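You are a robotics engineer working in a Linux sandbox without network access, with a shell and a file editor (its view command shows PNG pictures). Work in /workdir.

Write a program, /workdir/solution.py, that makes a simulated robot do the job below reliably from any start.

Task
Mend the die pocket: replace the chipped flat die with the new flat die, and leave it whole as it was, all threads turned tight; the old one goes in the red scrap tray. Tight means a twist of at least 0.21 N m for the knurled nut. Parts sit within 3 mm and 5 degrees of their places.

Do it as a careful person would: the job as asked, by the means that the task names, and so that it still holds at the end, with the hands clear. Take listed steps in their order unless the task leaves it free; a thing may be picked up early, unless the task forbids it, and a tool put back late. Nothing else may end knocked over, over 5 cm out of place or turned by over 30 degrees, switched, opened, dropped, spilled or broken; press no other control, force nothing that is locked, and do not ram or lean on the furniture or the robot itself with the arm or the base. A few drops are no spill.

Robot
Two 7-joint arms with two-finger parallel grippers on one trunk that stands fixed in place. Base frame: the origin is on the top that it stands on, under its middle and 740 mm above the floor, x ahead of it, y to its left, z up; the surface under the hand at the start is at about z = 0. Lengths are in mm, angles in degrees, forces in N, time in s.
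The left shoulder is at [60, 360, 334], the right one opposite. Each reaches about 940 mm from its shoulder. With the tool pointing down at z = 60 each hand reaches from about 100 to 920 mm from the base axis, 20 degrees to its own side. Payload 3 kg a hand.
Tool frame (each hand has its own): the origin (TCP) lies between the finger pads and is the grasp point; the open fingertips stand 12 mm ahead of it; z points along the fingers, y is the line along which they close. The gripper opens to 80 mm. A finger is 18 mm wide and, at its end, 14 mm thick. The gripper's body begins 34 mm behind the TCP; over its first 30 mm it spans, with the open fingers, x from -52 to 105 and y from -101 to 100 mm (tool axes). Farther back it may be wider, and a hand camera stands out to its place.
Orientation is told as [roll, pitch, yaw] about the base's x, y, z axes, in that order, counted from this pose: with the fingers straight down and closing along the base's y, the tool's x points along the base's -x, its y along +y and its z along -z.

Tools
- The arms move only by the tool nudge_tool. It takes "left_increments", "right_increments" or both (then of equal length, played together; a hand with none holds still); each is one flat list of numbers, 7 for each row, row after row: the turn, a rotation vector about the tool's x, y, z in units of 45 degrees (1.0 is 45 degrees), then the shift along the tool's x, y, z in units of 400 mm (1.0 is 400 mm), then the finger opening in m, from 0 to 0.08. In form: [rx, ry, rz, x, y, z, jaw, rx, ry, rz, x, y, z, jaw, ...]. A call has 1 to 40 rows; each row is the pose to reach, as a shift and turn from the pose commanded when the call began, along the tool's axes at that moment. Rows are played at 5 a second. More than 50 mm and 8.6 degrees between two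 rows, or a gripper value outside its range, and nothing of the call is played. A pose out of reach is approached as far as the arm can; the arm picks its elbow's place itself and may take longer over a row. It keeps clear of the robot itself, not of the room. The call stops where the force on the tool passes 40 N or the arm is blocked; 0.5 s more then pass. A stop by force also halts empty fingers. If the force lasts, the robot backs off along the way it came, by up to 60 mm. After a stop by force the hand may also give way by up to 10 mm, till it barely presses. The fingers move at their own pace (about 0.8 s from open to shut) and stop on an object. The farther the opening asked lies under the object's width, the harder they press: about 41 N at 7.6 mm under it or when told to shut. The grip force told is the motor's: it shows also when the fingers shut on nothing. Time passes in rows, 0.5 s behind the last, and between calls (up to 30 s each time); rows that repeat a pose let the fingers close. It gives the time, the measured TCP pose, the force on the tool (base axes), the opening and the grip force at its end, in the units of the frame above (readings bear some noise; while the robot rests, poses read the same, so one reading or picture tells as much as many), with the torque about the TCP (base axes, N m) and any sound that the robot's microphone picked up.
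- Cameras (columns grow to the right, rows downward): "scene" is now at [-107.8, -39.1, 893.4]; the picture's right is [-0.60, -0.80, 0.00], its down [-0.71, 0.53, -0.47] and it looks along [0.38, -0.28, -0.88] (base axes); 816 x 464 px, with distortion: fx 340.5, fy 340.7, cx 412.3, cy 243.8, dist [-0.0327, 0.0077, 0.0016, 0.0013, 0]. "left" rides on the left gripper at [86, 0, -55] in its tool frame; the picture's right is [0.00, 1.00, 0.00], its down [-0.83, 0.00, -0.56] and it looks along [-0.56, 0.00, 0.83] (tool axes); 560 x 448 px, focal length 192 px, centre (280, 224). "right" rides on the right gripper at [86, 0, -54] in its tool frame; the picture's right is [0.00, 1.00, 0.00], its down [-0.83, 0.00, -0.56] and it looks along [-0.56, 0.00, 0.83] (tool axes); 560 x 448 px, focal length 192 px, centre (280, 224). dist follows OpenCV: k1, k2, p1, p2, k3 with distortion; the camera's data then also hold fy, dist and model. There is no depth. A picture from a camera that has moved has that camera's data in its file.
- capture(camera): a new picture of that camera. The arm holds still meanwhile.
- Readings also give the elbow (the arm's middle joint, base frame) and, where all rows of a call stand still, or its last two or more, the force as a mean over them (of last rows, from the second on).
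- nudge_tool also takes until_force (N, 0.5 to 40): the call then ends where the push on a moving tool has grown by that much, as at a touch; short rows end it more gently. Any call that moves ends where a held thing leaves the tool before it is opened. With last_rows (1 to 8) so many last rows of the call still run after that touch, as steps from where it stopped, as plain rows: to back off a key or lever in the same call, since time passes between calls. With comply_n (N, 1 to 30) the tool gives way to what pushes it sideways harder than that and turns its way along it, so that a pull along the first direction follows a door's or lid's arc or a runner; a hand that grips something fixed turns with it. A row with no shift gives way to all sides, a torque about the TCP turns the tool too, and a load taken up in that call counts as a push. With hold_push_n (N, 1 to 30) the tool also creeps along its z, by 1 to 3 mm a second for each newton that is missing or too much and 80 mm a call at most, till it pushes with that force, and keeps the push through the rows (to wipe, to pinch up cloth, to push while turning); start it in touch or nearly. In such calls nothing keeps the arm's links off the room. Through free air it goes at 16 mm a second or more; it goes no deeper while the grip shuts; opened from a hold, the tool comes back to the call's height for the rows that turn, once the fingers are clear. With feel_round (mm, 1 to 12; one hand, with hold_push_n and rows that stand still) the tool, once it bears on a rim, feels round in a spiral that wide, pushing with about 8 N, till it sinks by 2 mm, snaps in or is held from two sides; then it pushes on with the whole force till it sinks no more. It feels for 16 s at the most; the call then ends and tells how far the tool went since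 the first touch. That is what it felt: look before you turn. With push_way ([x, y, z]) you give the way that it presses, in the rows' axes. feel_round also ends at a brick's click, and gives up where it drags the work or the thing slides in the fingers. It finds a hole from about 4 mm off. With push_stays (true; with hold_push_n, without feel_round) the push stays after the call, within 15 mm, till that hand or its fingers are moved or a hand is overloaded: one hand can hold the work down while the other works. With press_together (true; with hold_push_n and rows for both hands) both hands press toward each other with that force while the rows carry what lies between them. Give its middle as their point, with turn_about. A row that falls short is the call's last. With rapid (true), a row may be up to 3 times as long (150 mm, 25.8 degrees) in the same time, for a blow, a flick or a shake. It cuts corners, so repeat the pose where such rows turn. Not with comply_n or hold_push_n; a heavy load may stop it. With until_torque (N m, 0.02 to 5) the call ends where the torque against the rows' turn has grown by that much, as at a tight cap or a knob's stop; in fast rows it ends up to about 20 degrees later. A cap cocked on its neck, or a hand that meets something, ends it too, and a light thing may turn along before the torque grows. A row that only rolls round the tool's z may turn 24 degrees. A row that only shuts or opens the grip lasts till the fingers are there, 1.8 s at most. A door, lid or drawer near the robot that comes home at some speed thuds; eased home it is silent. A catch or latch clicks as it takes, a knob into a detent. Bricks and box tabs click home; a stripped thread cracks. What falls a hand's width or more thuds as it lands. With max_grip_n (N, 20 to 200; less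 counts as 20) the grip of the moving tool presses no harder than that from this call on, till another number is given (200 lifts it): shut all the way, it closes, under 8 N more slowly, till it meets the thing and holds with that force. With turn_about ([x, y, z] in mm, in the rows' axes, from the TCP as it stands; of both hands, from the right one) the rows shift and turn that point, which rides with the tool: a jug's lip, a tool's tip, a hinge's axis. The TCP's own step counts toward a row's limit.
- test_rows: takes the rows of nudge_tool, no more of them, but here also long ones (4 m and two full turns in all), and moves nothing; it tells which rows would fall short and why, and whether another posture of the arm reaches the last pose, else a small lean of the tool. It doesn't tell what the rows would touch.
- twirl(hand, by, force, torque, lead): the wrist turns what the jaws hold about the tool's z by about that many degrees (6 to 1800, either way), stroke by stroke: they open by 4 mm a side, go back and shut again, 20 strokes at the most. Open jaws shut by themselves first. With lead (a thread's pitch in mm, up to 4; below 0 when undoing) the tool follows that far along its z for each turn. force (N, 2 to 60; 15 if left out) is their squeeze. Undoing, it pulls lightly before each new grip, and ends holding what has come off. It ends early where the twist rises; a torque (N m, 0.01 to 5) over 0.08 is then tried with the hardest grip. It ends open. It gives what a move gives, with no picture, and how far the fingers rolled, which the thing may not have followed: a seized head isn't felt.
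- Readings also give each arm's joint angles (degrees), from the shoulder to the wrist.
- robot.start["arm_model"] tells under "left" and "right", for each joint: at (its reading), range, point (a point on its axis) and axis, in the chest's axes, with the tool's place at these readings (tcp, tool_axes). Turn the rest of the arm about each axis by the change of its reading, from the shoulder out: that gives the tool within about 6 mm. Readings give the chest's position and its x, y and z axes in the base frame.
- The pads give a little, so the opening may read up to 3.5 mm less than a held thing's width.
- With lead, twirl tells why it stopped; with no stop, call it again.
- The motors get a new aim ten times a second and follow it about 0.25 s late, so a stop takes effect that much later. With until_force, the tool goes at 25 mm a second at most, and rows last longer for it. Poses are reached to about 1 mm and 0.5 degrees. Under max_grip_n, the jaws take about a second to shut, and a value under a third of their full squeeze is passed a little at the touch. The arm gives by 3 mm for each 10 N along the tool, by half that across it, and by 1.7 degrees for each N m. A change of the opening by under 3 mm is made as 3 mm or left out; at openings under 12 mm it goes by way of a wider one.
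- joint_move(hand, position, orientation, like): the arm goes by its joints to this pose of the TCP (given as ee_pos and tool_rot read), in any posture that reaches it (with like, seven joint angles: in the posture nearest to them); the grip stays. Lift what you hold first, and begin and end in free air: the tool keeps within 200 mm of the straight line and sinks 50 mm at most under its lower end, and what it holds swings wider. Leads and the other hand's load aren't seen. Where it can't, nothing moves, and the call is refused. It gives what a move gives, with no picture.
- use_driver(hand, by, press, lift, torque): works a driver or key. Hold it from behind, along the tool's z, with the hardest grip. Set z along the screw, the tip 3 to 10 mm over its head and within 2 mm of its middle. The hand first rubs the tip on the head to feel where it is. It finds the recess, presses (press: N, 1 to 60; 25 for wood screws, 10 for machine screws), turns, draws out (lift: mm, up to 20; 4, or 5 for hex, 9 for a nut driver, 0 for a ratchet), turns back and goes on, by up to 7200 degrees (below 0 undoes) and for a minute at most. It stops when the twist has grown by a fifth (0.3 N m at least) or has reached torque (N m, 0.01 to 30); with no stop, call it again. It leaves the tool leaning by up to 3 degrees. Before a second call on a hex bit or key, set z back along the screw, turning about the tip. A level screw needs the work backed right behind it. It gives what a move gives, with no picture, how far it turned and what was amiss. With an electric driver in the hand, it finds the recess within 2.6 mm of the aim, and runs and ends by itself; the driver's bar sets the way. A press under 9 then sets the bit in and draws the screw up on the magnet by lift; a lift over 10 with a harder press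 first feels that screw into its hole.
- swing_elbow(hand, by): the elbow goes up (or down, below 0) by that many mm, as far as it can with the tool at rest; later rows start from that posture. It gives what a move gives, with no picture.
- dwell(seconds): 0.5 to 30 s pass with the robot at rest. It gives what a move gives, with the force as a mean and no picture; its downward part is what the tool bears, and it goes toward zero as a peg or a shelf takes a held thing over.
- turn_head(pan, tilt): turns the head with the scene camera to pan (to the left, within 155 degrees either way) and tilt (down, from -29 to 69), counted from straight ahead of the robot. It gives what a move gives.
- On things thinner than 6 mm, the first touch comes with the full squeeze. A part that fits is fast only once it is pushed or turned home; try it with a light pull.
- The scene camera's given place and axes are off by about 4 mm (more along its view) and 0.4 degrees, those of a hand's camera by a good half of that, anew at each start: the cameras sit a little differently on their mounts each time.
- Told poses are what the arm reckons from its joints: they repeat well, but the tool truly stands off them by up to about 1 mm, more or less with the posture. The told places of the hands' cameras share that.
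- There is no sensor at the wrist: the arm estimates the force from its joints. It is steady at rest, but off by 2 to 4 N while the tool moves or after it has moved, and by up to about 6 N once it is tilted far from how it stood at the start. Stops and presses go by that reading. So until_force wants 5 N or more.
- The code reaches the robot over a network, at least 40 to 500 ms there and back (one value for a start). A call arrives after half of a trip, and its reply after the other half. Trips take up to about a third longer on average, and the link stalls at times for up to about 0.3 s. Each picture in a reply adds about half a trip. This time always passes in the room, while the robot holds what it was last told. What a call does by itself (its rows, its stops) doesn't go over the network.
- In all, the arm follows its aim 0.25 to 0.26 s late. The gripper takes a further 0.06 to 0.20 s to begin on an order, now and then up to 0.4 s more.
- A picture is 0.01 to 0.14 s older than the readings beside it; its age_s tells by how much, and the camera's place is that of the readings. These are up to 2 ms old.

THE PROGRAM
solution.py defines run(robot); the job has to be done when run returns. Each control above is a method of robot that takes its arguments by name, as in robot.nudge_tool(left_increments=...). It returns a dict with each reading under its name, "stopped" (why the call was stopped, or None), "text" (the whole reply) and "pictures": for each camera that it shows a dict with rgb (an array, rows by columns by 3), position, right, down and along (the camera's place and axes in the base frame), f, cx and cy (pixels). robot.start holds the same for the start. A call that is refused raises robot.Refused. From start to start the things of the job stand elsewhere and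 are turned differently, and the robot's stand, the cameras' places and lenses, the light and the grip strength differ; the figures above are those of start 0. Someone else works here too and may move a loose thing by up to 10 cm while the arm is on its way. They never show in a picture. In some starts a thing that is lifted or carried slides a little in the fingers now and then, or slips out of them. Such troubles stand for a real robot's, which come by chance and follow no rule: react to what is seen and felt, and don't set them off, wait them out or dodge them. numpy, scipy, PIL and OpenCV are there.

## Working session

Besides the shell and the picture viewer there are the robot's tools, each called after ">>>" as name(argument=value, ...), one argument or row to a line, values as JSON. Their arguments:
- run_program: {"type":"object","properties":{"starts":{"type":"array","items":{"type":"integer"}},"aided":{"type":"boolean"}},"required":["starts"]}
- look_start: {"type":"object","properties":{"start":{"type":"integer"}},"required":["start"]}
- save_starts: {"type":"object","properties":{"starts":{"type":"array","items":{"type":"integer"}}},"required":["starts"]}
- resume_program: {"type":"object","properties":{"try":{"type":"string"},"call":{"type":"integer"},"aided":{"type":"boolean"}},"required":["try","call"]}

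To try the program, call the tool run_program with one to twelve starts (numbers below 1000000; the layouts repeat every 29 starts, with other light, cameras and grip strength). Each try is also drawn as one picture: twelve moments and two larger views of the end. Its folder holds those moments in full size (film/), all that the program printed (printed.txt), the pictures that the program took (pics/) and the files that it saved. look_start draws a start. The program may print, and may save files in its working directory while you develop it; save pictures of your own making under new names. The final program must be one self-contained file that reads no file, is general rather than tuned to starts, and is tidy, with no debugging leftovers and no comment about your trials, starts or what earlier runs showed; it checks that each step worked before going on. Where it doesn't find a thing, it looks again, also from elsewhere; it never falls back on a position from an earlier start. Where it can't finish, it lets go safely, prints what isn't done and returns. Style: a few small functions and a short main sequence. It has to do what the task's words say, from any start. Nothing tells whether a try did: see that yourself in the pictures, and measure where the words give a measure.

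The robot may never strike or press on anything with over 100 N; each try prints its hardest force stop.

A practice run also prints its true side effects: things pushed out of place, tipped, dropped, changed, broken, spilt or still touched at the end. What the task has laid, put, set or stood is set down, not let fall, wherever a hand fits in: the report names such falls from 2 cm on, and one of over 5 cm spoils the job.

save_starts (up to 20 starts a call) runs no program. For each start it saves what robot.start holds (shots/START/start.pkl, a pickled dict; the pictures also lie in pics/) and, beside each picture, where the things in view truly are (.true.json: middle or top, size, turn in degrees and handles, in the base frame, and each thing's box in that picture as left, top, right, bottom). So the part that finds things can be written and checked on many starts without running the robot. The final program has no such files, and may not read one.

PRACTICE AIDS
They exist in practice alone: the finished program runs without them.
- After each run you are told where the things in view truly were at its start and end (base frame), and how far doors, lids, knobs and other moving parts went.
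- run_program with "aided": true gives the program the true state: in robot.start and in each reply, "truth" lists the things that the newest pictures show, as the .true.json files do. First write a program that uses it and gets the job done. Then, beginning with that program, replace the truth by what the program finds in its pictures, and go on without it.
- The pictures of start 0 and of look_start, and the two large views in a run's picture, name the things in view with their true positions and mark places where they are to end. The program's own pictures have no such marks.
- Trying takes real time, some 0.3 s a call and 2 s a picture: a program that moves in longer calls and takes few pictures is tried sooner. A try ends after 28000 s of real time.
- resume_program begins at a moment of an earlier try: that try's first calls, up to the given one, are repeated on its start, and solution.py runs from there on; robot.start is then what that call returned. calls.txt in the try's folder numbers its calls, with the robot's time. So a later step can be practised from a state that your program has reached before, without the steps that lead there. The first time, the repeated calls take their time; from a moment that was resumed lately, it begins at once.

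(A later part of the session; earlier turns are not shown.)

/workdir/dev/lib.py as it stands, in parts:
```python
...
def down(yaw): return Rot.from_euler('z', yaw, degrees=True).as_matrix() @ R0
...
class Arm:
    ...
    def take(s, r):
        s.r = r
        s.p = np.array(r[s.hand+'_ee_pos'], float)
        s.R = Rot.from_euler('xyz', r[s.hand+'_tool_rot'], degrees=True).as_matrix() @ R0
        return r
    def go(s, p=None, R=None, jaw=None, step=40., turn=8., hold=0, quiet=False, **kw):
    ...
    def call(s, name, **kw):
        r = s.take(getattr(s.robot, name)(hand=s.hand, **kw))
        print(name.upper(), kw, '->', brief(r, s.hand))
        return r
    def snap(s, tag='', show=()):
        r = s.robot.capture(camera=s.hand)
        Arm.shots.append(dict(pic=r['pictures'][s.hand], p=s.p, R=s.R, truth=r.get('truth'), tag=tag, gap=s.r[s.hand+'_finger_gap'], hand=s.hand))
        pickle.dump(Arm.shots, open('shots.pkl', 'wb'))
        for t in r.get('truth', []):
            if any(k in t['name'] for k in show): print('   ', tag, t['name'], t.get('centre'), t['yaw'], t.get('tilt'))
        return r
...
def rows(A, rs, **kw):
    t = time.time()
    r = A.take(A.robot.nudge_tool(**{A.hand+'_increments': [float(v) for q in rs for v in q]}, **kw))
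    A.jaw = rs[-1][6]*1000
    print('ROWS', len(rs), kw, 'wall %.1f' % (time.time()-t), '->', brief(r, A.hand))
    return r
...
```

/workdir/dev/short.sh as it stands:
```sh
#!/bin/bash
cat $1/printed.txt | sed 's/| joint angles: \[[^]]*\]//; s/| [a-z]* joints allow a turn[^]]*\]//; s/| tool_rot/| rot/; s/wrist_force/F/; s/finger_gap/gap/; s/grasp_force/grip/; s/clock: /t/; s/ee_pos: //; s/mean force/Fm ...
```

>>> resume_program(
  try="runs/010_start2",
  call=215,
  aided=true,
)

```text
start 2: the program ran to its end; ended at 474 s after 47 calls; force stops 0; side effects: none; picture: runs/011_start2/film.png
truly, at the start (base frame, mm): die pocket middle [318.0, -126.0, 37.0], turned -40.0 degrees; flat die middle [320.0, -303.0, 17.0], turned 129.0 degrees; die clamp middle [304.0, -92.0, 56.0], turned -40.0 degrees; die clamp middle [355.0, -134.0, 56.0], turned -40.0 degrees; knurled nut middle [303.0, -93.0, 70.0], turned -40.0 degrees; knurled nut middle [354.0, -135.0, 70.0], turned -40.0 degrees; chipped flat die middle [315.0, -131.0, 33.0], turned -40.0 degrees; red scrap tray top [400.0, 130.0, 4.0], turned -90.0 degrees; leaflet middle [631.0, -172.0, 133.0], turned -94.0 degrees; scrap tray middle [400.0, 130.0, 15.0], turned -90.0 degrees; job card middle [660.0, 320.0, 0.0], turned -103.0 degrees
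truly, at the end (base frame, mm): die pocket middle [318.0, -126.0, 37.0], turned -40.0 degrees; flat die middle [315.0, -130.0, 33.0], turned -40.0 degrees; die clamp middle [304.0, -91.0, 56.0], turned -40.0 degrees; die clamp middle [130.0, -49.0, 6.0], turned -40.0 degrees; knurled nut middle [303.0, -92.0, 70.0], turned 138.0 degrees; knurled nut middle [201.0, 0.0, 8.0], turned 7.0 degrees; chipped flat die middle [401.0, 128.0, 21.0], turned -90.0 degrees; red scrap tray top [400.0, 130.0, 4.0], turned -90.0 degrees; scrap tray middle [400.0, 130.0, 15.0], turned -90.0 degrees; leaflet middle [631.0, -172.0, 133.0], turned -94.0 degrees
 0.7, 3.7] | mean force: [-0.4, -0.89, 3.45] | moment: [-0.09, 0.09, 0.31] | finger_gap: 26.8 | grasp_force: 35.6 | joint angles: [25.3, 25.9, 33.2, 132.8, -30.0, 28.4, -97.0] | left joints allow a turn about the tool's z of: [130.0, -280.0]
    t die pocket [318.0, -126.0, 37.0] -40.0 0
    t knurled nut [303.0, -92.0, 70.0] 139.0 0
    t knurled nut [201.0, 0.0, 8.0] 7.0 0
ROWS 4 {} wall 0.9 -> clock: 466.8 | ee_pos: [303.9, -92.2, 76.9] | tool_rot: [0.0, 0.0, 170.1] | wrist_force: [1.0, -1.3, 1.1] | mean force: [0.36, -0.04, 1.62] | moment: [0.4, -0.09, 0.29] | finger_gap: 27.4 | grasp_force: 35.4 | joint angles: [23.4, 26.6, 35.0, 132.7, -32.1, 28.9, -105.7] | left joints allow a turn about the tool's z of: [120.0, -290.0]
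    t die pocket [318.0, -126.0, 37.0] -40.0 0
    t knurled nut [303.0, -92.0, 70.0] 139.0 0
    t knurled nut [201.0, 0.0, 8.0] 7.0 0
ROWS 4 {} wall 0.9 -> clock: 468.4 | ee_pos: [303.5, -92.2, 76.8] | tool_rot: [0.0, 0.1, 159.8] | wrist_force: [1.8, 2.6, 4.7] | mean force: [2.05, -0.14, 3.15] | moment: [-0.16, 0.25, -0.05] | finger_gap: 27.0 | grasp_force: 35.8 | joint angles: [21.5, 27.2, 36.8, 132.5, -34.1, 29.4, -114.5] | left joints allow a turn about the tool's z of: [110.0, -300.0]
ROWS 4 {} wall 0.8 -> clock: 469.7 | ee_pos: [303.5, -92.2, 76.9] | tool_rot: [0.0, 0.2, 150.3] | wrist_force: [2.2, -1.5, 1.0] | mean force: [1.67, -1.47, 1.34] | moment: [0.07, 0.08, 0.51] | finger_gap: 26.8 | grasp_force: 35.5 | joint angles: [19.7, 27.9, 38.5, 132.4, -36.0, 29.9, -122.8] | left joints allow a turn about the tool's z of: [100.0, -310.0]
    t die pocket [318.0, -126.0, 37.0] -40.0 0
    t knurled nut [303.0, -92.0, 70.0] 138.0 0
    t knurled nut [201.0, 0.0, 8.0] 7.0 0
clock: 472.4 | ee_pos: [303.5, -92.2, 76.8] | tool_rot: [0.0, 0.1, 150.1] | wrist_force: [3.2, -1.7, 1.1] | mean force: [2.73, -1.55, 1.57] | moment: [-0.1, 0.29, 0.24] | finger_gap: 26.8 | grasp_force: 36.3 | joint angles: [19.6, 27.9, 38.6, 132.4, -36.0, 29.9, -123.0]
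GO [303.5 -92.2  76.9] {} -> clock: 474.1 | ee_pos: [303.5, -92.2, 76.8] | tool_rot: [0.0, 0.1, 149.6] | wrist_force: [2.6, -0.8, 1.5] | mean force: [2.54, -0.95, 1.47] | moment: [0.09, 0.14, 0.01] | finger_gap: 39.7 | grasp_force: 0.1 | joint angles: [19.5, 28.0, 38.7, 132.4, -36.1, 30.0, -123.5] | left joints allow a turn about the tool's z of: [100.0, -310.0]
    t die pocket [318.0, -126.0, 37.0] -40.0 0
    t knurled nut [303.0, -92.0, 70.0] 138.0 0
    t knurled nut [201.0, 0.0, 8.0] 7.0 0
```

```bash
cd /workdir; dev/short.sh runs/011* 220 | grep -v "chipped\|201.0, 0.0"; tail -1 runs/011*/calls.txt
```

```text
GO [303.6 -92.1  76.7] {} -> t424.8 | [303.4, -92.5, 76.8] | rot: [0.2, 0.2, -9.9] | F: [0.9, -1.2, 2.0] | Fm: [1.02, -0.74, 2.15] | moment: [0.14, 0.1, 0.01] | gap: 39.7 | grip: 0.1  
GO [303.4 -92.5  76.8] {} -> t428.0 | [303.5, -93.0, 76.5] | rot: [0.3, 0.0, -99.7] | F: [0.3, -0.5, 2.1] | moment: [0.11, -0.01, -0.04] | gap: 39.7 | grip: 0.0  
GO [303.5 -93.   76.5] {} -> t429.2 | [303.1, -93.0, 76.5] | rot: [0.3, 0.0, -99.7] | F: [0.2, -1.3, 2.1] | Fm: [0.14, -0.47, 2.43] | moment: [0.19, 0.08, -0.04] | gap: 26.8 | grip: 36.0  
ROWS 4 {} wall 1.0 -> t430.7 | [303.0, -92.9, 76.5] | rot: [0.4, 0.0, -109.6] | F: [-0.4, -1.0, 1.3] | Fm: [-0.09, -1.26, 1.63] | moment: [0.19, -0.02, 0.12] | gap: 26.8 | grip: 36.3  
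ROWS 4 {} wall 0.8 -> t432.1 | [303.1, -92.6, 76.5] | rot: [0.2, -0.1, -119.3] | F: [1.4, 1.1, 4.0] | Fm: [1.27, -0.27, 2.66] | moment: [0.26, 0.33, 0.3] | gap: 27.0 | grip: 35.5  
    t die pocket [318.0, -126.0, 37.0] -40.0 0
    t knurled nut [303.0, -92.0, 70.0] 142.0 0
ROWS 4 {} wall 0.8 -> t433.6 | [302.9, -92.7, 76.7] | rot: [0.2, 0.0, -129.5] | F: [0.5, 0.6, 2.5] | Fm: [0.73, 0.55, 2.66] | moment: [0.06, 0.07, 0.21] | gap: 27.4 | grip: 36.1  
    t die pocket [318.0, -126.0, 37.0] -40.0 0
    t knurled nut [303.0, -92.0, 70.0] 142.0 0
ROWS 4 {} wall 0.9 -> t435.1 | [302.9, -92.6, 76.7] | rot: [0.2, 0.2, -139.8] | F: [0.1, 1.1, 3.3] | Fm: [0.04, 1.11, 3.37] | moment: [0.23, 0.23, -0.02] | gap: 26.8 | grip: 35.9  
ROWS 4 {} wall 1.1 -> t436.5 | [303.2, -92.2, 76.8] | rot: [0.0, 0.2, -149.2] | F: [1.5, -2.0, 2.4] | Fm: [1.09, -0.13, 2.98] | moment: [-0.04, 0.08, 0.29] | gap: 27.0 | grip: 36.3  
    t die pocket [318.0, -126.0, 37.0] -40.0 0
    t knurled nut [303.0, -92.0, 70.0] 141.0 0
ROWS 4 {} wall 0.9 -> t438.0 | [303.1, -92.3, 76.7] | rot: [0.0, 0.0, -159.4] | F: [-1.9, 2.9, 5.3] | Fm: [-1.12, 0.47, 2.73] | moment: [0.2, 0.07, 0.16] | gap: 27.4 | grip: 35.3  
    t die pocket [318.0, -126.0, 37.0] -40.0 0
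    t knurled nut [303.0, -92.0, 70.0] 141.0 0
ROWS 4 {} wall 0.9 -> t439.5 | [303.0, -92.2, 76.7] | rot: [0.2, 0.1, -169.9] | F: [0.6, 2.0, 4.3] | Fm: [1.14, -0.13, 1.99] | moment: [0.01, 0.13, -0.08] | gap: 27.0 | grip: 36.4  
ROWS 4 {} wall 0.8 -> t440.9 | [303.1, -92.2, 76.8] | rot: [0.0, 0.1, -179.1] | F: [1.1, 1.5, 2.5] | Fm: [0.8, 1.97, 3.28] | moment: [0.53, 0.12, 0.34] | gap: 27.0 | grip: 36.0  
    t die pocket [318.0, -126.0, 37.0] -40.0 0
    t knurled nut [303.0, -92.0, 70.0] 141.0 0
ROWS 4 {} wall 0.9 -> t442.4 | [303.6, -92.3, 76.9] | rot: [0.0, 0.3, 170.4] | F: [0.8, -0.9, 1.3] | Fm: [0.77, -0.03, 1.83] | moment: [0.41, -0.01, 0.23] | gap: 27.4 | grip: 36.5  
    t die pocket [318.0, -126.0, 37.0] -40.0 0
    t knurled nut [303.0, -92.0, 70.0] 141.0 0
ROWS 4 {} wall 0.9 -> t443.9 | [303.6, -92.4, 76.9] | rot: [0.0, 0.4, 160.1] | F: [1.2, 2.7, 0.8] | Fm: [0.88, 2.63, 2.06] | moment: [-0.28, 0.04, -0.06] | gap: 27.0 | grip: 35.9  
ROWS 4 {} wall 0.8 -> t445.3 | [304.0, -92.6, 76.9] | rot: [0.0, 0.5, 150.7] | F: [2.0, 3.0, 2.4] | Fm: [2.02, 2.37, 2.38] | moment: [0.25, -0.05, 0.34] | gap: 27.0 | grip: 35.9  
    t die pocket [318.0, -126.0, 37.0] -40.0 0
    t knurled nut [303.0, -92.0, 70.0] 140.0 0
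ROWS 4 {} wall 1.0 -> t446.8 | [303.3, -92.2, 76.9] | rot: [0.0, 0.5, 140.6] | F: [2.2, 3.7, 2.4] | Fm: [2.6, 3.26, 2.72] | moment: [-0.1, 0.05, 0.23] | gap: 27.4 | grip: 36.6  
    t die pocket [318.0, -126.0, 37.0] -40.0 0
    t knurled nut [303.0, -92.0, 70.0] 140.0 0
GO [303.3 -92.2  76.9] {} -> t448.5 | [303.3, -92.2, 76.8] | rot: [0.0, 0.4, 140.5] | F: [2.0, 1.9, 2.6] | Fm: [2.22, 2.02, 2.52] | moment: [-0.17, 0.08, -0.03] | gap: 40.3 | grip: 0.0  
GO [303.3 -92.2  76.8] {} -> t452.3 | [303.6, -92.7, 76.9] | rot: [0.0, -0.1, -100.1] | F: [1.6, -0.6, 1.8] | moment: [0.13, 0.07, -0.01] | gap: 40.3 | grip: 0.0  
GO [303.6 -92.7  76.9] {} -> t453.7 | [303.3, -92.7, 76.9] | rot: [-0.1, 0.0, -100.2] | F: [0.1, 1.6, 4.4] | Fm: [1.17, 0.14, 2.47] | moment: [0.04, 0.24, -0.01] | gap: 27.4 | grip: 36.3  
    t die pocket [318.0, -126.0, 37.0] -40.0 0
    t knurled nut [303.0, -92.0, 70.0] 140.0 0
ROWS 4 {} wall 0.8 -> t455.2 | [303.3, -92.6, 76.9] | rot: [0.0, 0.0, -110.5] | F: [1.7, -0.1, 2.4] | Fm: [1.36, -0.23, 2.16] | moment: [0.03, 0.24, 0.05] | gap: 27.0 | grip: 36.1  
ROWS 4 {} wall 0.9 -> t456.6 | [303.3, -92.5, 76.9] | rot: [0.0, 0.1, -119.6] | F: [-0.2, -0.2, 5.2] | Fm: [0.78, -0.81, 3.27] | moment: [0.2, 0.13, 0.37] | gap: 27.0 | grip: 36.0  
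    t die pocket [318.0, -126.0, 37.0] -40.0 0
    t knurled nut [303.0, -92.0, 70.0] 140.0 0
ROWS 4 {} wall 0.8 -> t458.1 | [302.7, -92.7, 76.9] | rot: [0.0, 0.1, -129.9] | F: [0.5, 1.2, 2.1] | Fm: [1.14, 0.96, 2.3] | moment: [0.05, 0.07, 0.02] | gap: 27.4 | grip: 35.9  
ROWS 4 {} wall 1.1 -> t459.5 | [302.6, -92.7, 76.9] | rot: [0.0, 0.1, -140.1] | F: [1.5, 0.2, 1.4] | Fm: [0.96, 0.93, 2.06] | moment: [0.06, 0.18, 0.15] | gap: 27.0 | grip: 36.2  
ROWS 4 {} wall 0.8 -> t460.8 | [303.0, -92.3, 76.9] | rot: [0.0, 0.1, -149.5] | F: [0.3, 2.0, 2.3] | Fm: [0.22, 1.07, 1.42] | moment: [0.5, 0.26, 0.28] | gap: 26.8 | grip: 35.8  
    t die pocket [318.0, -126.0, 37.0] -40.0 0
    t knurled nut [303.0, -92.0, 70.0] 139.0 0
ROWS 4 {} wall 0.9 -> t462.4 | [302.8, -92.3, 76.9] | rot: [0.0, -0.2, -159.9] | F: [2.3, -3.0, 1.9] | Fm: [0.9, -0.78, 2.57] | moment: [0.16, 0.16, 0.2] | gap: 27.4 | grip: 36.2  
    t die pocket [318.0, -126.0, 37.0] -40.0 0
    t knurled nut [303.0, -92.0, 70.0] 139.0 0
ROWS 4 {} wall 0.8 -> t463.9 | [302.8, -92.3, 77.0] | rot: [0.0, -0.1, -170.1] | F: [1.3, -1.1, 0.7] | Fm: [1.57, -0.03, 1.39] | moment: [-0.16, -0.02, -0.02] | gap: 27.0 | grip: 36.1  
ROWS 4 {} wall 0.9 -> t465.3 | [303.7, -92.1, 76.9] | rot: [0.0, -0.1, -179.8] | F: [-0.9, 0.7, 3.7] | Fm: [-0.4, -0.89, 3.45] | moment: [-0.09, 0.09, 0.31] | gap: 26.8 | grip: 35.6  
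    t die pocket [318.0, -126.0, 37.0] -40.0 0
    t knurled nut [303.0, -92.0, 70.0] 139.0 0
ROWS 4 {} wall 0.9 -> t466.8 | [303.9, -92.2, 76.9] | rot: [0.0, 0.0, 170.1] | F: [1.0, -1.3, 1.1] | Fm: [0.36, -0.04, 1.62] | moment: [0.4, -0.09, 0.29] | gap: 27.4 | grip: 35.4  
    t die pocket [318.0, -126.0, 37.0] -40.0 0
    t knurled nut [303.0, -92.0, 70.0] 139.0 0
ROWS 4 {} wall 0.9 -> t468.4 | [303.5, -92.2, 76.8] | rot: [0.0, 0.1, 159.8] | F: [1.8, 2.6, 4.7] | Fm: [2.05, -0.14, 3.15] | moment: [-0.16, 0.25, -0.05] | gap: 27.0 | grip: 35.8  
ROWS 4 {} wall 0.8 -> t469.7 | [303.5, -92.2, 76.9] | rot: [0.0, 0.2, 150.3] | F: [2.2, -1.5, 1.0] | Fm: [1.67, -1.47, 1.34] | moment: [0.07, 0.08, 0.51] | gap: 26.8 | grip: 35.5  
    t die pocket [318.0, -126.0, 37.0] -40.0 0
    t knurled nut [303.0, -92.0, 70.0] 138.0 0
t472.4 | [303.5, -92.2, 76.8] | rot: [0.0, 0.1, 150.1] | F: [3.2, -1.7, 1.1] | Fm: [2.73, -1.55, 1.57] | moment: [-0.1, 0.29, 0.24] | gap: 26.8 | grip: 36.3 
GO [303.5 -92.2  76.9] {} -> t474.1 | [303.5, -92.2, 76.8] | rot: [0.0, 0.1, 149.6] | F: [2.6, -0.8, 1.5] | Fm: [2.54, -0.95, 1.47] | moment: [0.09, 0.14, 0.01] | gap: 39.7 | grip: 0.1  
    t die pocket [318.0, -126.0, 37.0] -40.0 0
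    t knurled nut [303.0, -92.0, 70.0] 138.0 0
262 474.2 s capture
```

```bash
cd /workdir; cat > solution.py <<'EOF'
import sys; sys.path.insert(0, '/workdir/dev')
from lib import *
def run(robot):
    L = Arm(robot, 'left')
    L.go(jaw=40, hold=1); L.go(R=down(-100), hold=1); L.snap('t', ['nut'])
    for tq in (0.1, 0.15, 0.2, 0.25, 0.3, 0.4, 0.6):
        L.call('twirl', by=60, force=30, torque=tq, lead=1.25)
        L.snap('t', ['nut'])
    L.go(jaw=40, hold=1); L.go(R=down(-170), hold=1); L.go(jaw=0, hold=1)
    for i in range(12):
        r = rows(L, [[0, 0, -2/45, 0, 0, 0, 0]]*3)
        L.snap('t', ['nut'])
EOF
```

```text
(no output)
```

>>> resume_program(
  try="runs/010_start2",
  call=215,
  aided=true,
)

```text
start 2: the program ran to its end; ended at 530 s after 44 calls; force stops 0; side effects: dp nut0 is still touched; picture: runs/012_start2/film.png
truly, at the start (base frame, mm): die pocket middle [318.0, -126.0, 37.0], turned -40.0 degrees; flat die middle [320.0, -303.0, 17.0], turned 129.0 degrees; die clamp middle [304.0, -92.0, 56.0], turned -40.0 degrees; die clamp middle [355.0, -134.0, 56.0], turned -40.0 degrees; knurled nut middle [303.0, -93.0, 70.0], turned -40.0 degrees; knurled nut middle [354.0, -135.0, 70.0], turned -40.0 degrees; chipped flat die middle [315.0, -131.0, 33.0], turned -40.0 degrees; red scrap tray top [400.0, 130.0, 4.0], turned -90.0 degrees; leaflet middle [631.0, -172.0, 133.0], turned -94.0 degrees; scrap tray middle [400.0, 130.0, 15.0], turned -90.0 degrees; job card middle [660.0, 320.0, 0.0], turned -103.0 degrees
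truly, at the end (base frame, mm): die pocket middle [318.0, -125.0, 37.0], turned -40.0 degrees; flat die middle [314.0, -130.0, 33.0], turned -40.0 degrees; die clamp middle [304.0, -91.0, 56.0], turned -40.0 degrees; die clamp middle [130.0, -49.0, 6.0], turned -40.0 degrees; knurled nut middle [303.0, -92.0, 70.0], turned 167.0 degrees; knurled nut middle [201.0, 0.0, 8.0], turned 7.0 degrees; chipped flat die middle [401.0, 128.0, 21.0], turned -90.0 degrees; red scrap tray top [400.0, 130.0, 4.0], turned -90.0 degrees; scrap tray middle [400.0, 130.0, 15.0], turned -90.0 degrees; leaflet middle [631.0, -172.0, 133.0], turned -94.0 degrees
 | finger_gap: 26.8 | grasp_force: 35.9 | joint angles: [25.0, 26.3, 33.6, 132.8, -31.2, 28.5, -72.4] | left joints allow a turn about the tool's z of: [160.0, -250.0]
    t knurled nut [303.0, -92.0, 70.0] 157.0 0
    t knurled nut [201.0, 0.0, 8.0] 7.0 0
ROWS 3 {} wall 1.0 -> clock: 524.2 | ee_pos: [302.8, -92.2, 75.7] | tool_rot: [-0.1, 0.1, -154.1] | wrist_force: [0.4, -2.4, 2.1] | mean force: [0.29, -2.12, 2.41] | moment: [0.21, 0.0, -0.1] | finger_gap: 26.8 | grasp_force: 35.9 | joint angles: [25.3, 26.1, 33.2, 132.8, -30.8, 28.4, -70.6] | left joints allow a turn about the tool's z of: [160.0, -250.0]
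    t knurled nut [303.0, -92.0, 70.0] 159.0 0
    t knurled nut [201.0, 0.0, 8.0] 7.0 0
ROWS 3 {} wall 1.0 -> clock: 525.5 | ee_pos: [302.8, -92.2, 75.7] | tool_rot: [-0.1, 0.1, -152.1] | wrist_force: [1.6, -0.9, 2.3] | mean force: [1.66, -0.94, 2.28] | moment: [0.12, 0.28, -0.02] | finger_gap: 26.8 | grasp_force: 35.7 | joint angles: [25.7, 26.0, 32.9, 132.9, -30.4, 28.3, -68.9] | left joints allow a turn about the tool's z of: [160.0, -250.0]
    t knurled nut [303.0, -92.0, 70.0] 161.0 0
    t knurled nut [201.0, 0.0, 8.0] 7.0 0
ROWS 3 {} wall 1.0 -> clock: 526.8 | ee_pos: [302.8, -92.2, 75.7] | tool_rot: [-0.1, 0.0, -150.2] | wrist_force: [1.8, -1.7, 1.1] | mean force: [1.6, -1.36, 1.4] | moment: [0.19, 0.07, 0.03] | finger_gap: 26.8 | grasp_force: 35.8 | joint angles: [26.0, 25.9, 32.6, 132.9, -30.0, 28.2, -67.3] | left joints allow a turn about the tool's z of: [160.0, -240.0]
    t knurled nut [303.0, -92.0, 70.0] 163.0 0
    t knurled nut [201.0, 0.0, 8.0] 7.0 0
ROWS 3 {} wall 1.0 -> clock: 528.1 | ee_pos: [302.8, -92.2, 75.8] | tool_rot: [-0.1, 0.0, -148.2] | wrist_force: [1.1, -0.7, 3.7] | mean force: [1.13, -0.87, 3.52] | moment: [0.2, -0.01, 0.03] | finger_gap: 26.8 | grasp_force: 35.7 | joint angles: [26.3, 25.8, 32.3, 132.9, -29.6, 28.1, -65.6] | left joints allow a turn about the tool's z of: [160.0, -240.0]
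    t knurled nut [303.0, -92.0, 70.0] 165.0 0
    t knurled nut [201.0, 0.0, 8.0] 7.0 0
ROWS 3 {} wall 1.0 -> clock: 529.4 | ee_pos: [302.8, -92.2, 75.8] | tool_rot: [-0.1, -0.1, -146.1] | wrist_force: [1.0, -1.3, 2.3] | mean force: [1.05, -1.52, 2.36] | moment: [0.2, 0.05, 0.02] | finger_gap: 26.8 | grasp_force: 35.6 | joint angles: [26.6, 25.7, 32.0, 133.0, -29.2, 28.0, -63.8] | left joints allow a turn about the tool's z of: [170.0, -240.0]
    t knurled nut [303.0, -92.0, 70.0] 167.0 0
    t knurled nut [201.0, 0.0, 8.0] 7.0 0
```

```bash
cd /workdir; dev/short.sh runs/012* 420 | grep -v "chipped\|201.0, 0.0"; tail -1 runs/012*/calls.txt
```

```text
GO [303.6 -92.1  76.7] {} -> t424.8 | [303.4, -92.5, 76.8] | rot: [0.2, 0.2, -9.9] | F: [0.9, -1.2, 2.0] | Fm: [1.02, -0.74, 2.15] | moment: [0.14, 0.1, 0.01] | gap: 39.7 | grip: 0.1  
GO [303.4 -92.5  76.8] {} -> t428.0 | [303.5, -93.0, 76.5] | rot: [0.3, 0.0, -99.7] | F: [0.3, -0.5, 2.1] | moment: [0.11, -0.01, -0.04] | gap: 39.7 | grip: 0.0  
    t knurled nut [303.0, -92.0, 70.0] 159.0 0
TWIRL {'by': 60, 'force': 30, 'torque': 0.1, 'lead': 1.25} -> t440.4 | [303.0, -93.0, 76.4] | rot: [0.2, 0.0, -99.8] | F: [1.7, -0.8, 2.5] | Fm: [1.73, -0.83, 2.5] | moment: [0.13, 0.16, 0.16] | gap: 41.8 | grip: 0.0  | fingers rolled: 0.0 | strokes: 2 | stopped: the twist at the wrist rose to the torque asked for
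    t knurled nut [303.0, -92.0, 70.0] 155.0 0
TWIRL {'by': 60, 'force': 30, 'torque': 0.15, 'lead': 1.25} -> t452.8 | [303.1, -93.0, 76.2] | rot: [0.1, -0.1, -100.3] | F: [0.5, -0.4, 1.6] | Fm: [0.42, -0.43, 1.67] | moment: [0.02, -0.02, 0.09] | gap: 41.8 | grip: 0.1  | fingers rolled: 1.0 | strokes: 2 | stopped: the twist at the wrist rose to the torque asked for
    t knurled nut [303.0, -92.0, 70.0] 154.0 0
TWIRL {'by': 60, 'force': 30, 'torque': 0.2, 'lead': 1.25} -> t465.1 | [303.0, -93.0, 76.1] | rot: [0.0, 0.0, -101.8] | F: [1.7, 0.0, 1.6] | Fm: [1.68, 0.07, 1.61] | moment: [0.02, 0.04, 0.0] | gap: 41.8 | grip: 0.0  | fingers rolled: 1.0 | strokes: 2 | stopped: the twist at the wrist rose to the torque asked for
    t knurled nut [303.0, -92.0, 70.0] 153.0 0
TWIRL {'by': 60, 'force': 30, 'torque': 0.25, 'lead': 1.25} -> t477.5 | [303.1, -92.7, 76.0] | rot: [0.0, 0.1, -107.3] | F: [0.3, -0.8, 2.8] | Fm: [0.55, -0.71, 2.78] | moment: [0.08, 0.05, -0.04] | gap: 41.8 | grip: 0.1  | fingers rolled: 1.0 | strokes: 2 | stopped: the twist at the wrist rose to the torque asked for
    t knurled nut [303.0, -92.0, 70.0] 147.0 0
TWIRL {'by': 60, 'force': 30, 'torque': 0.3, 'lead': 1.25} -> t489.7 | [302.7, -92.8, 75.9] | rot: [-0.1, 0.0, -110.1] | F: [1.0, 0.9, 1.9] | Fm: [0.99, 0.87, 1.83] | moment: [0.02, 0.02, 0.01] | gap: 41.8 | grip: 0.0  | fingers rolled: 2.0 | strokes: 2 | stopped: the twist at the wrist rose to the torque asked for
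    t knurled nut [303.0, -92.0, 70.0] 145.0 0
TWIRL {'by': 60, 'force': 30, 'torque': 0.4, 'lead': 1.25} -> t502.3 | [302.7, -92.6, 75.6] | rot: [0.0, 0.0, -112.9] | F: [2.6, -2.0, 3.1] | Fm: [2.56, -2.0, 3.09] | moment: [0.23, 0.24, 0.0] | gap: 41.8 | grip: 0.0  | fingers rolled: 1.0 | strokes: 2 | stopped: the twist at the wrist rose to the torque asked for
    t knurled nut [303.0, -92.0, 70.0] 144.0 0
TWIRL {'by': 60, 'force': 30, 'torque': 0.6, 'lead': 1.25} -> t510.3 | [303.0, -92.3, 75.8] | rot: [-0.1, -0.1, -173.1] | F: [0.4, -1.2, 2.3] | Fm: [0.02, -1.02, 2.13] | moment: [0.2, -0.03, -0.03] | gap: 41.8 | grip: 0.1  | fingers rolled: 60.0 | strokes: 1
    t knurled nut [303.0, -92.0, 70.0] 143.0 0
GO [303.  -92.3  75.8] {} -> t511.4 | [303.0, -92.3, 75.7] | rot: [-0.1, -0.1, -173.1] | F: [0.5, -1.1, 2.3] | Fm: [0.44, -1.14, 2.26] | moment: [0.19, -0.02, -0.03] | gap: 38.8 | grip: 0.1  
GO [303.  -92.3  75.7] {} -> t512.5 | [302.7, -92.5, 75.6] | rot: [0.0, 0.2, -169.9] | F: [1.6, -0.3, 1.7] | moment: [0.07, 0.12, -0.02] | gap: 38.8 | grip: 0.1  
GO [302.7 -92.5  75.6] {} -> t513.7 | [302.7, -92.1, 75.7] | rot: [0.0, 0.2, -170.0] | F: [1.0, 3.1, 4.9] | Fm: [1.14, 0.79, 3.06] | moment: [0.27, 0.15, -0.08] | gap: 26.8 | grip: 36.5  
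ROWS 3 {} wall 0.9 -> t514.9 | [302.7, -92.1, 75.7] | rot: [0.0, 0.2, -168.5] | F: [2.2, -1.5, 1.6] | Fm: [1.41, 1.5, 2.53] | moment: [0.01, 0.06, -0.31] | gap: 26.8 | grip: 35.9  
    t knurled nut [303.0, -92.0, 70.0] 145.0 0
ROWS 3 {} wall 0.9 -> t516.2 | [302.7, -92.1, 75.7] | rot: [0.0, 0.2, -166.1] | F: [0.8, -0.2, 3.4] | Fm: [1.13, -0.47, 3.85] | moment: [-0.17, 0.03, -0.33] | gap: 26.8 | grip: 35.9  
    t knurled nut [303.0, -92.0, 70.0] 147.0 0
ROWS 3 {} wall 0.9 -> t517.6 | [302.7, -92.1, 75.7] | rot: [0.0, 0.2, -164.3] | F: [0.4, 1.9, 3.7] | Fm: [1.36, -0.4, 1.75] | moment: [0.09, 0.07, -0.3] | gap: 26.8 | grip: 36.6  
    t knurled nut [303.0, -92.0, 70.0] 149.0 0
ROWS 3 {} wall 0.9 -> t518.9 | [302.7, -92.1, 75.7] | rot: [0.0, 0.2, -162.2] | F: [1.2, -2.0, 1.4] | Fm: [1.42, -0.68, 2.15] | moment: [0.21, -0.1, -0.19] | gap: 26.8 | grip: 35.3  
    t knurled nut [303.0, -92.0, 70.0] 151.0 0
ROWS 3 {} wall 1.0 -> t520.2 | [302.8, -92.2, 75.7] | rot: [0.0, 0.1, -160.0] | F: [2.0, -1.0, 3.6] | Fm: [2.02, -0.8, 4.14] | moment: [0.26, -0.02, -0.14] | gap: 26.8 | grip: 35.3  
    t knurled nut [303.0, -92.0, 70.0] 153.0 0
ROWS 3 {} wall 0.9 -> t521.5 | [302.8, -92.2, 75.7] | rot: [0.0, 0.1, -158.1] | F: [2.1, -1.5, 3.4] | Fm: [1.9, -0.27, 3.74] | moment: [0.08, 0.01, -0.18] | gap: 26.8 | grip: 36.2  
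    t knurled nut [303.0, -92.0, 70.0] 155.0 0
ROWS 3 {} wall 1.0 -> t522.9 | [302.8, -92.2, 75.7] | rot: [-0.1, 0.1, -156.2] | F: [1.4, -1.8, 3.4] | Fm: [1.16, -1.2, 3.65] | moment: [0.19, 0.02, -0.08] | gap: 26.8 | grip: 35.9  
    t knurled nut [303.0, -92.0, 70.0] 157.0 0
ROWS 3 {} wall 1.0 -> t524.2 | [302.8, -92.2, 75.7] | rot: [-0.1, 0.1, -154.1] | F: [0.4, -2.4, 2.1] | Fm: [0.29, -2.12, 2.41] | moment: [0.21, 0.0, -0.1] | gap: 26.8 | grip: 35.9  
    t knurled nut [303.0, -92.0, 70.0] 159.0 0
ROWS 3 {} wall 1.0 -> t525.5 | [302.8, -92.2, 75.7] | rot: [-0.1, 0.1, -152.1] | F: [1.6, -0.9, 2.3] | Fm: [1.66, -0.94, 2.28] | moment: [0.12, 0.28, -0.02] | gap: 26.8 | grip: 35.7  
    t knurled nut [303.0, -92.0, 70.0] 161.0 0
ROWS 3 {} wall 1.0 -> t526.8 | [302.8, -92.2, 75.7] | rot: [-0.1, 0.0, -150.2] | F: [1.8, -1.7, 1.1] | Fm: [1.6, -1.36, 1.4] | moment: [0.19, 0.07, 0.03] | gap: 26.8 | grip: 35.8  
    t knurled nut [303.0, -92.0, 70.0] 163.0 0
ROWS 3 {} wall 1.0 -> t528.1 | [302.8, -92.2, 75.8] | rot: [-0.1, 0.0, -148.2] | F: [1.1, -0.7, 3.7] | Fm: [1.13, -0.87, 3.52] | moment: [0.2, -0.01, 0.03] | gap: 26.8 | grip: 35.7  
    t knurled nut [303.0, -92.0, 70.0] 165.0 0
ROWS 3 {} wall 1.0 -> t529.4 | [302.8, -92.2, 75.8] | rot: [-0.1, -0.1, -146.1] | F: [1.0, -1.3, 2.3] | Fm: [1.05, -1.52, 2.36] | moment: [0.2, 0.05, 0.02] | gap: 26.8 | grip: 35.6  
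    t knurled nut [303.0, -92.0, 70.0] 167.0 0
259 529.5 s capture
```

```bash
cd /workdir; cat > solution.py <<'EOF'
import sys; sys.path.insert(0, '/workdir/dev')
from lib import *
def test(A, way):
    rs = []; w = np.zeros(3)
    y0 = A.yaw
    for p, yaw in way:
        R = down(yaw)
        rs += [0, 0, -(yaw-y0)/45, *(A.R.T@(np.array(p)-A.p)/400), 0.045]
    t = time.time()
    r = A.robot.test_rows(**{A.hand+'_increments': [float(v) for v in rs]})
    return r, time.time()-t
def run(robot):
    L, A = Arm(robot, 'left'), Arm(robot, 'right')
    A.go([*A.p[:2], 380]); A.go([400, -700, 400], down(-45)); r = A.go([60, -860, 420], down(-90))
    L.take(r)
    L.go([*L.p[:2], 380]); L.go([400, 700, 400], down(45)); L.go([60, 860, 420], down(90))
    r = robot.turn_head(pan=0, tilt=66)
    print(r['text'], r['pictures'].keys())
    r = robot.capture(camera='scene')
    L.go([400, 700, 400], down(45)); L.go([500, 300, 380], down(-20));
    L.go([300, 0, 300], down(-90)); L.go([250, 0, 300], down(-180)); L.snap('mast')
    L.go([200, -50, 150], down(-180)); L.snap('mast')
    L.go([200, -200, 150], down(-135)); L.snap('base')
    L.go([250, -200, 100], down(-135)); L.snap('base')
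    L.go([250, -100, 100], down(-110)); L.yaw = -110
    r, t = test(L, [([65, -240, 100], -20), ([65, -240, 30], -20)]); print(r, t)
    r, t = test(L, [([250, -200, 100], -20), ([250, -200, 30], -20)]); print(r, t)
    for name, c in (('base', np.array([60, -360])), ('mast', np.array([0, 0]))):
        for az in ((0, 30, 60, 90, 110) if name == 'base' else (-75, -45, 0, 45)):
            u = np.array([np.cos(np.radians(az)), np.sin(np.radians(az))])
            out = []
            for rel in (0, 45, 90, 135, 180):
                yaw = az+180-rel if name == 'mast' else az+180+rel
                yaw = (yaw+290) % 360-290
                way = [([*(c+u*260), 30], yaw)] + [([*(c+u*d), 30], yaw) for d in range(250, 40, -10)]
                r, t = test(L, way)
                out.append((rel, yaw, r['text'][:170], round(t, 1)))
            print(name, az); [print('   ', o) for o in out]
EOF
```

```text
(no output)
```

>>> run_program(
  starts=[28],
  aided=true,
)

```text
start 28: the program ran to its end; ended at 49 s after 67 calls; force stops 0; side effects: none; picture: runs/013_start28/film.png
truly, at the start (base frame, mm): die pocket middle [181.0, -90.0, 37.0], turned -121.0 degrees; flat die middle [65.0, -240.0, 17.0], turned -20.0 degrees; die clamp middle [212.0, -70.0, 56.0], turned -121.0 degrees; die clamp middle [178.0, -127.0, 56.0], turned -121.0 degrees; knurled nut middle [211.0, -70.0, 70.0], turned -121.0 degrees; knurled nut middle [178.0, -127.0, 70.0], turned -121.0 degrees; chipped flat die middle [175.0, -87.0, 33.0], turned -121.0 degrees; red scrap tray top [300.0, 130.0, 4.0], turned -90.0 degrees; leaflet middle [543.0, -13.0, 133.0], turned -95.0 degrees; leaflet middle [841.0, -120.0, 133.0], turned 90.0 degrees; job card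 middle [820.0, -560.0, 0.0], turned 77.0 degrees; job card middle [560.0, 320.0, 0.0], turned -103.0 degrees; scrap tray middle [300.0, 130.0, 15.0], turned -90.0 degrees
truly, at the end (base frame, mm): die pocket middle [181.0, -90.0, 37.0], turned -121.0 degrees; flat die middle [65.0, -240.0, 17.0], turned -20.0 degrees; die clamp middle [212.0, -70.0, 56.0], turned -121.0 degrees; die clamp middle [178.0, -127.0, 56.0], turned -121.0 degrees; knurled nut middle [211.0, -70.0, 70.0], turned -121.0 degrees; knurled nut middle [178.0, -127.0, 70.0], turned -121.0 degrees; chipped flat die middle [175.0, -87.0, 33.0], turned -121.0 degrees; red scrap tray top [300.0, 130.0, 4.0], turned -90.0 degrees; scrap tray middle [300.0, 130.0, 15.0], turned -90.0 degrees; leaflet middle [543.0, -13.0, 133.0], turned -95.0 degrees
d fall short: row 11, 12, 13, 14, 15, 16, 17, 18, 19, 20, 21, 22 (row 11: the arm would meet the robot's body; short by 6.0 mm and 0.0 degrees; no clear pos", 0.4)
    (135, 0, "left hand would fall short: row 19, 20, 21, 22 (row 19: the arm would meet the robot's body; short by 10.0 mm and 0.0 degrees; no clear posture reaches the last pose from", 0.3)
    (180, -45, "left hand would fall short: row 14, 15, 16, 17, 18, 19, 20, 21, 22 (row 14: the arm would meet the robot's body; short by 10.0 mm and 0.0 degrees; no clear posture reache", 0.3)
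mast 0
    (0, -180, "left hand would fall short: row 19, 20, 21, 22 (row 19: the arm would meet the robot's body; short by 6.0 mm and 0.0 degrees; no clear posture reaches the last pose from ", 0.3)
    (45, -225, "left hand would fall short: row 19, 20, 21, 22 (row 19: the arm would meet the robot's body; short by 10.0 mm and 0.0 degrees; no clear posture reaches the last pose from", 0.4)
    (90, -270, "left hand would fall short: row 14, 15, 16, 17, 18, 19, 20, 21, 22 (row 14: the arm would meet the robot's body; short by 4.0 mm and 0.0 degrees; no clear posture reaches", 0.4)
    (135, 45, "left hand would fall short: row 17, 18, 19, 20, 21, 22 (row 17: the arm would meet the robot's body; short by 8.0 mm and 0.0 degrees; no clear posture reaches the last po", 0.4)
    (180, 0, "left hand would fall short: row 14, 15, 16, 17, 18, 19, 20, 21, 22 (row 14: the arm would meet the robot's body; short by 10.0 mm and 0.0 degrees; no clear posture reache", 0.4)
mast 45
    (0, -135, "left hand would fall short: row 19, 20, 21, 22 (row 19: the arm would meet the robot's body; short by 5.0 mm and 0.0 degrees; no clear posture reaches the last pose from ", 0.3)
    (45, -180, "left hand would fall short: row 19, 20, 21, 22 (row 19: the arm would meet the robot's body; short by 10.0 mm and 0.0 degrees; no clear posture reaches the last pose from", 0.6)
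    (90, -225, "left hand would fall short: row 14, 15, 16, 17, 18, 19, 20, 21, 22 (row 14: the arm would meet the robot's body; short by 4.0 mm and 0.0 degrees; no clear posture reaches", 0.3)
    (135, -270, "left hand would fall short: row 19, 20, 21, 22 (row 19: the arm would meet the robot's body; short by 10.0 mm and 0.0 degrees; no clear posture reaches the last pose from", 0.4)
    (180, 45, "left hand would fall short: row 14, 15, 16, 17, 18, 19, 20, 21, 22 (row 14: the arm would meet the robot's body; short by 10.0 mm and 0.0 degrees; no clear posture reache", 0.5)
```

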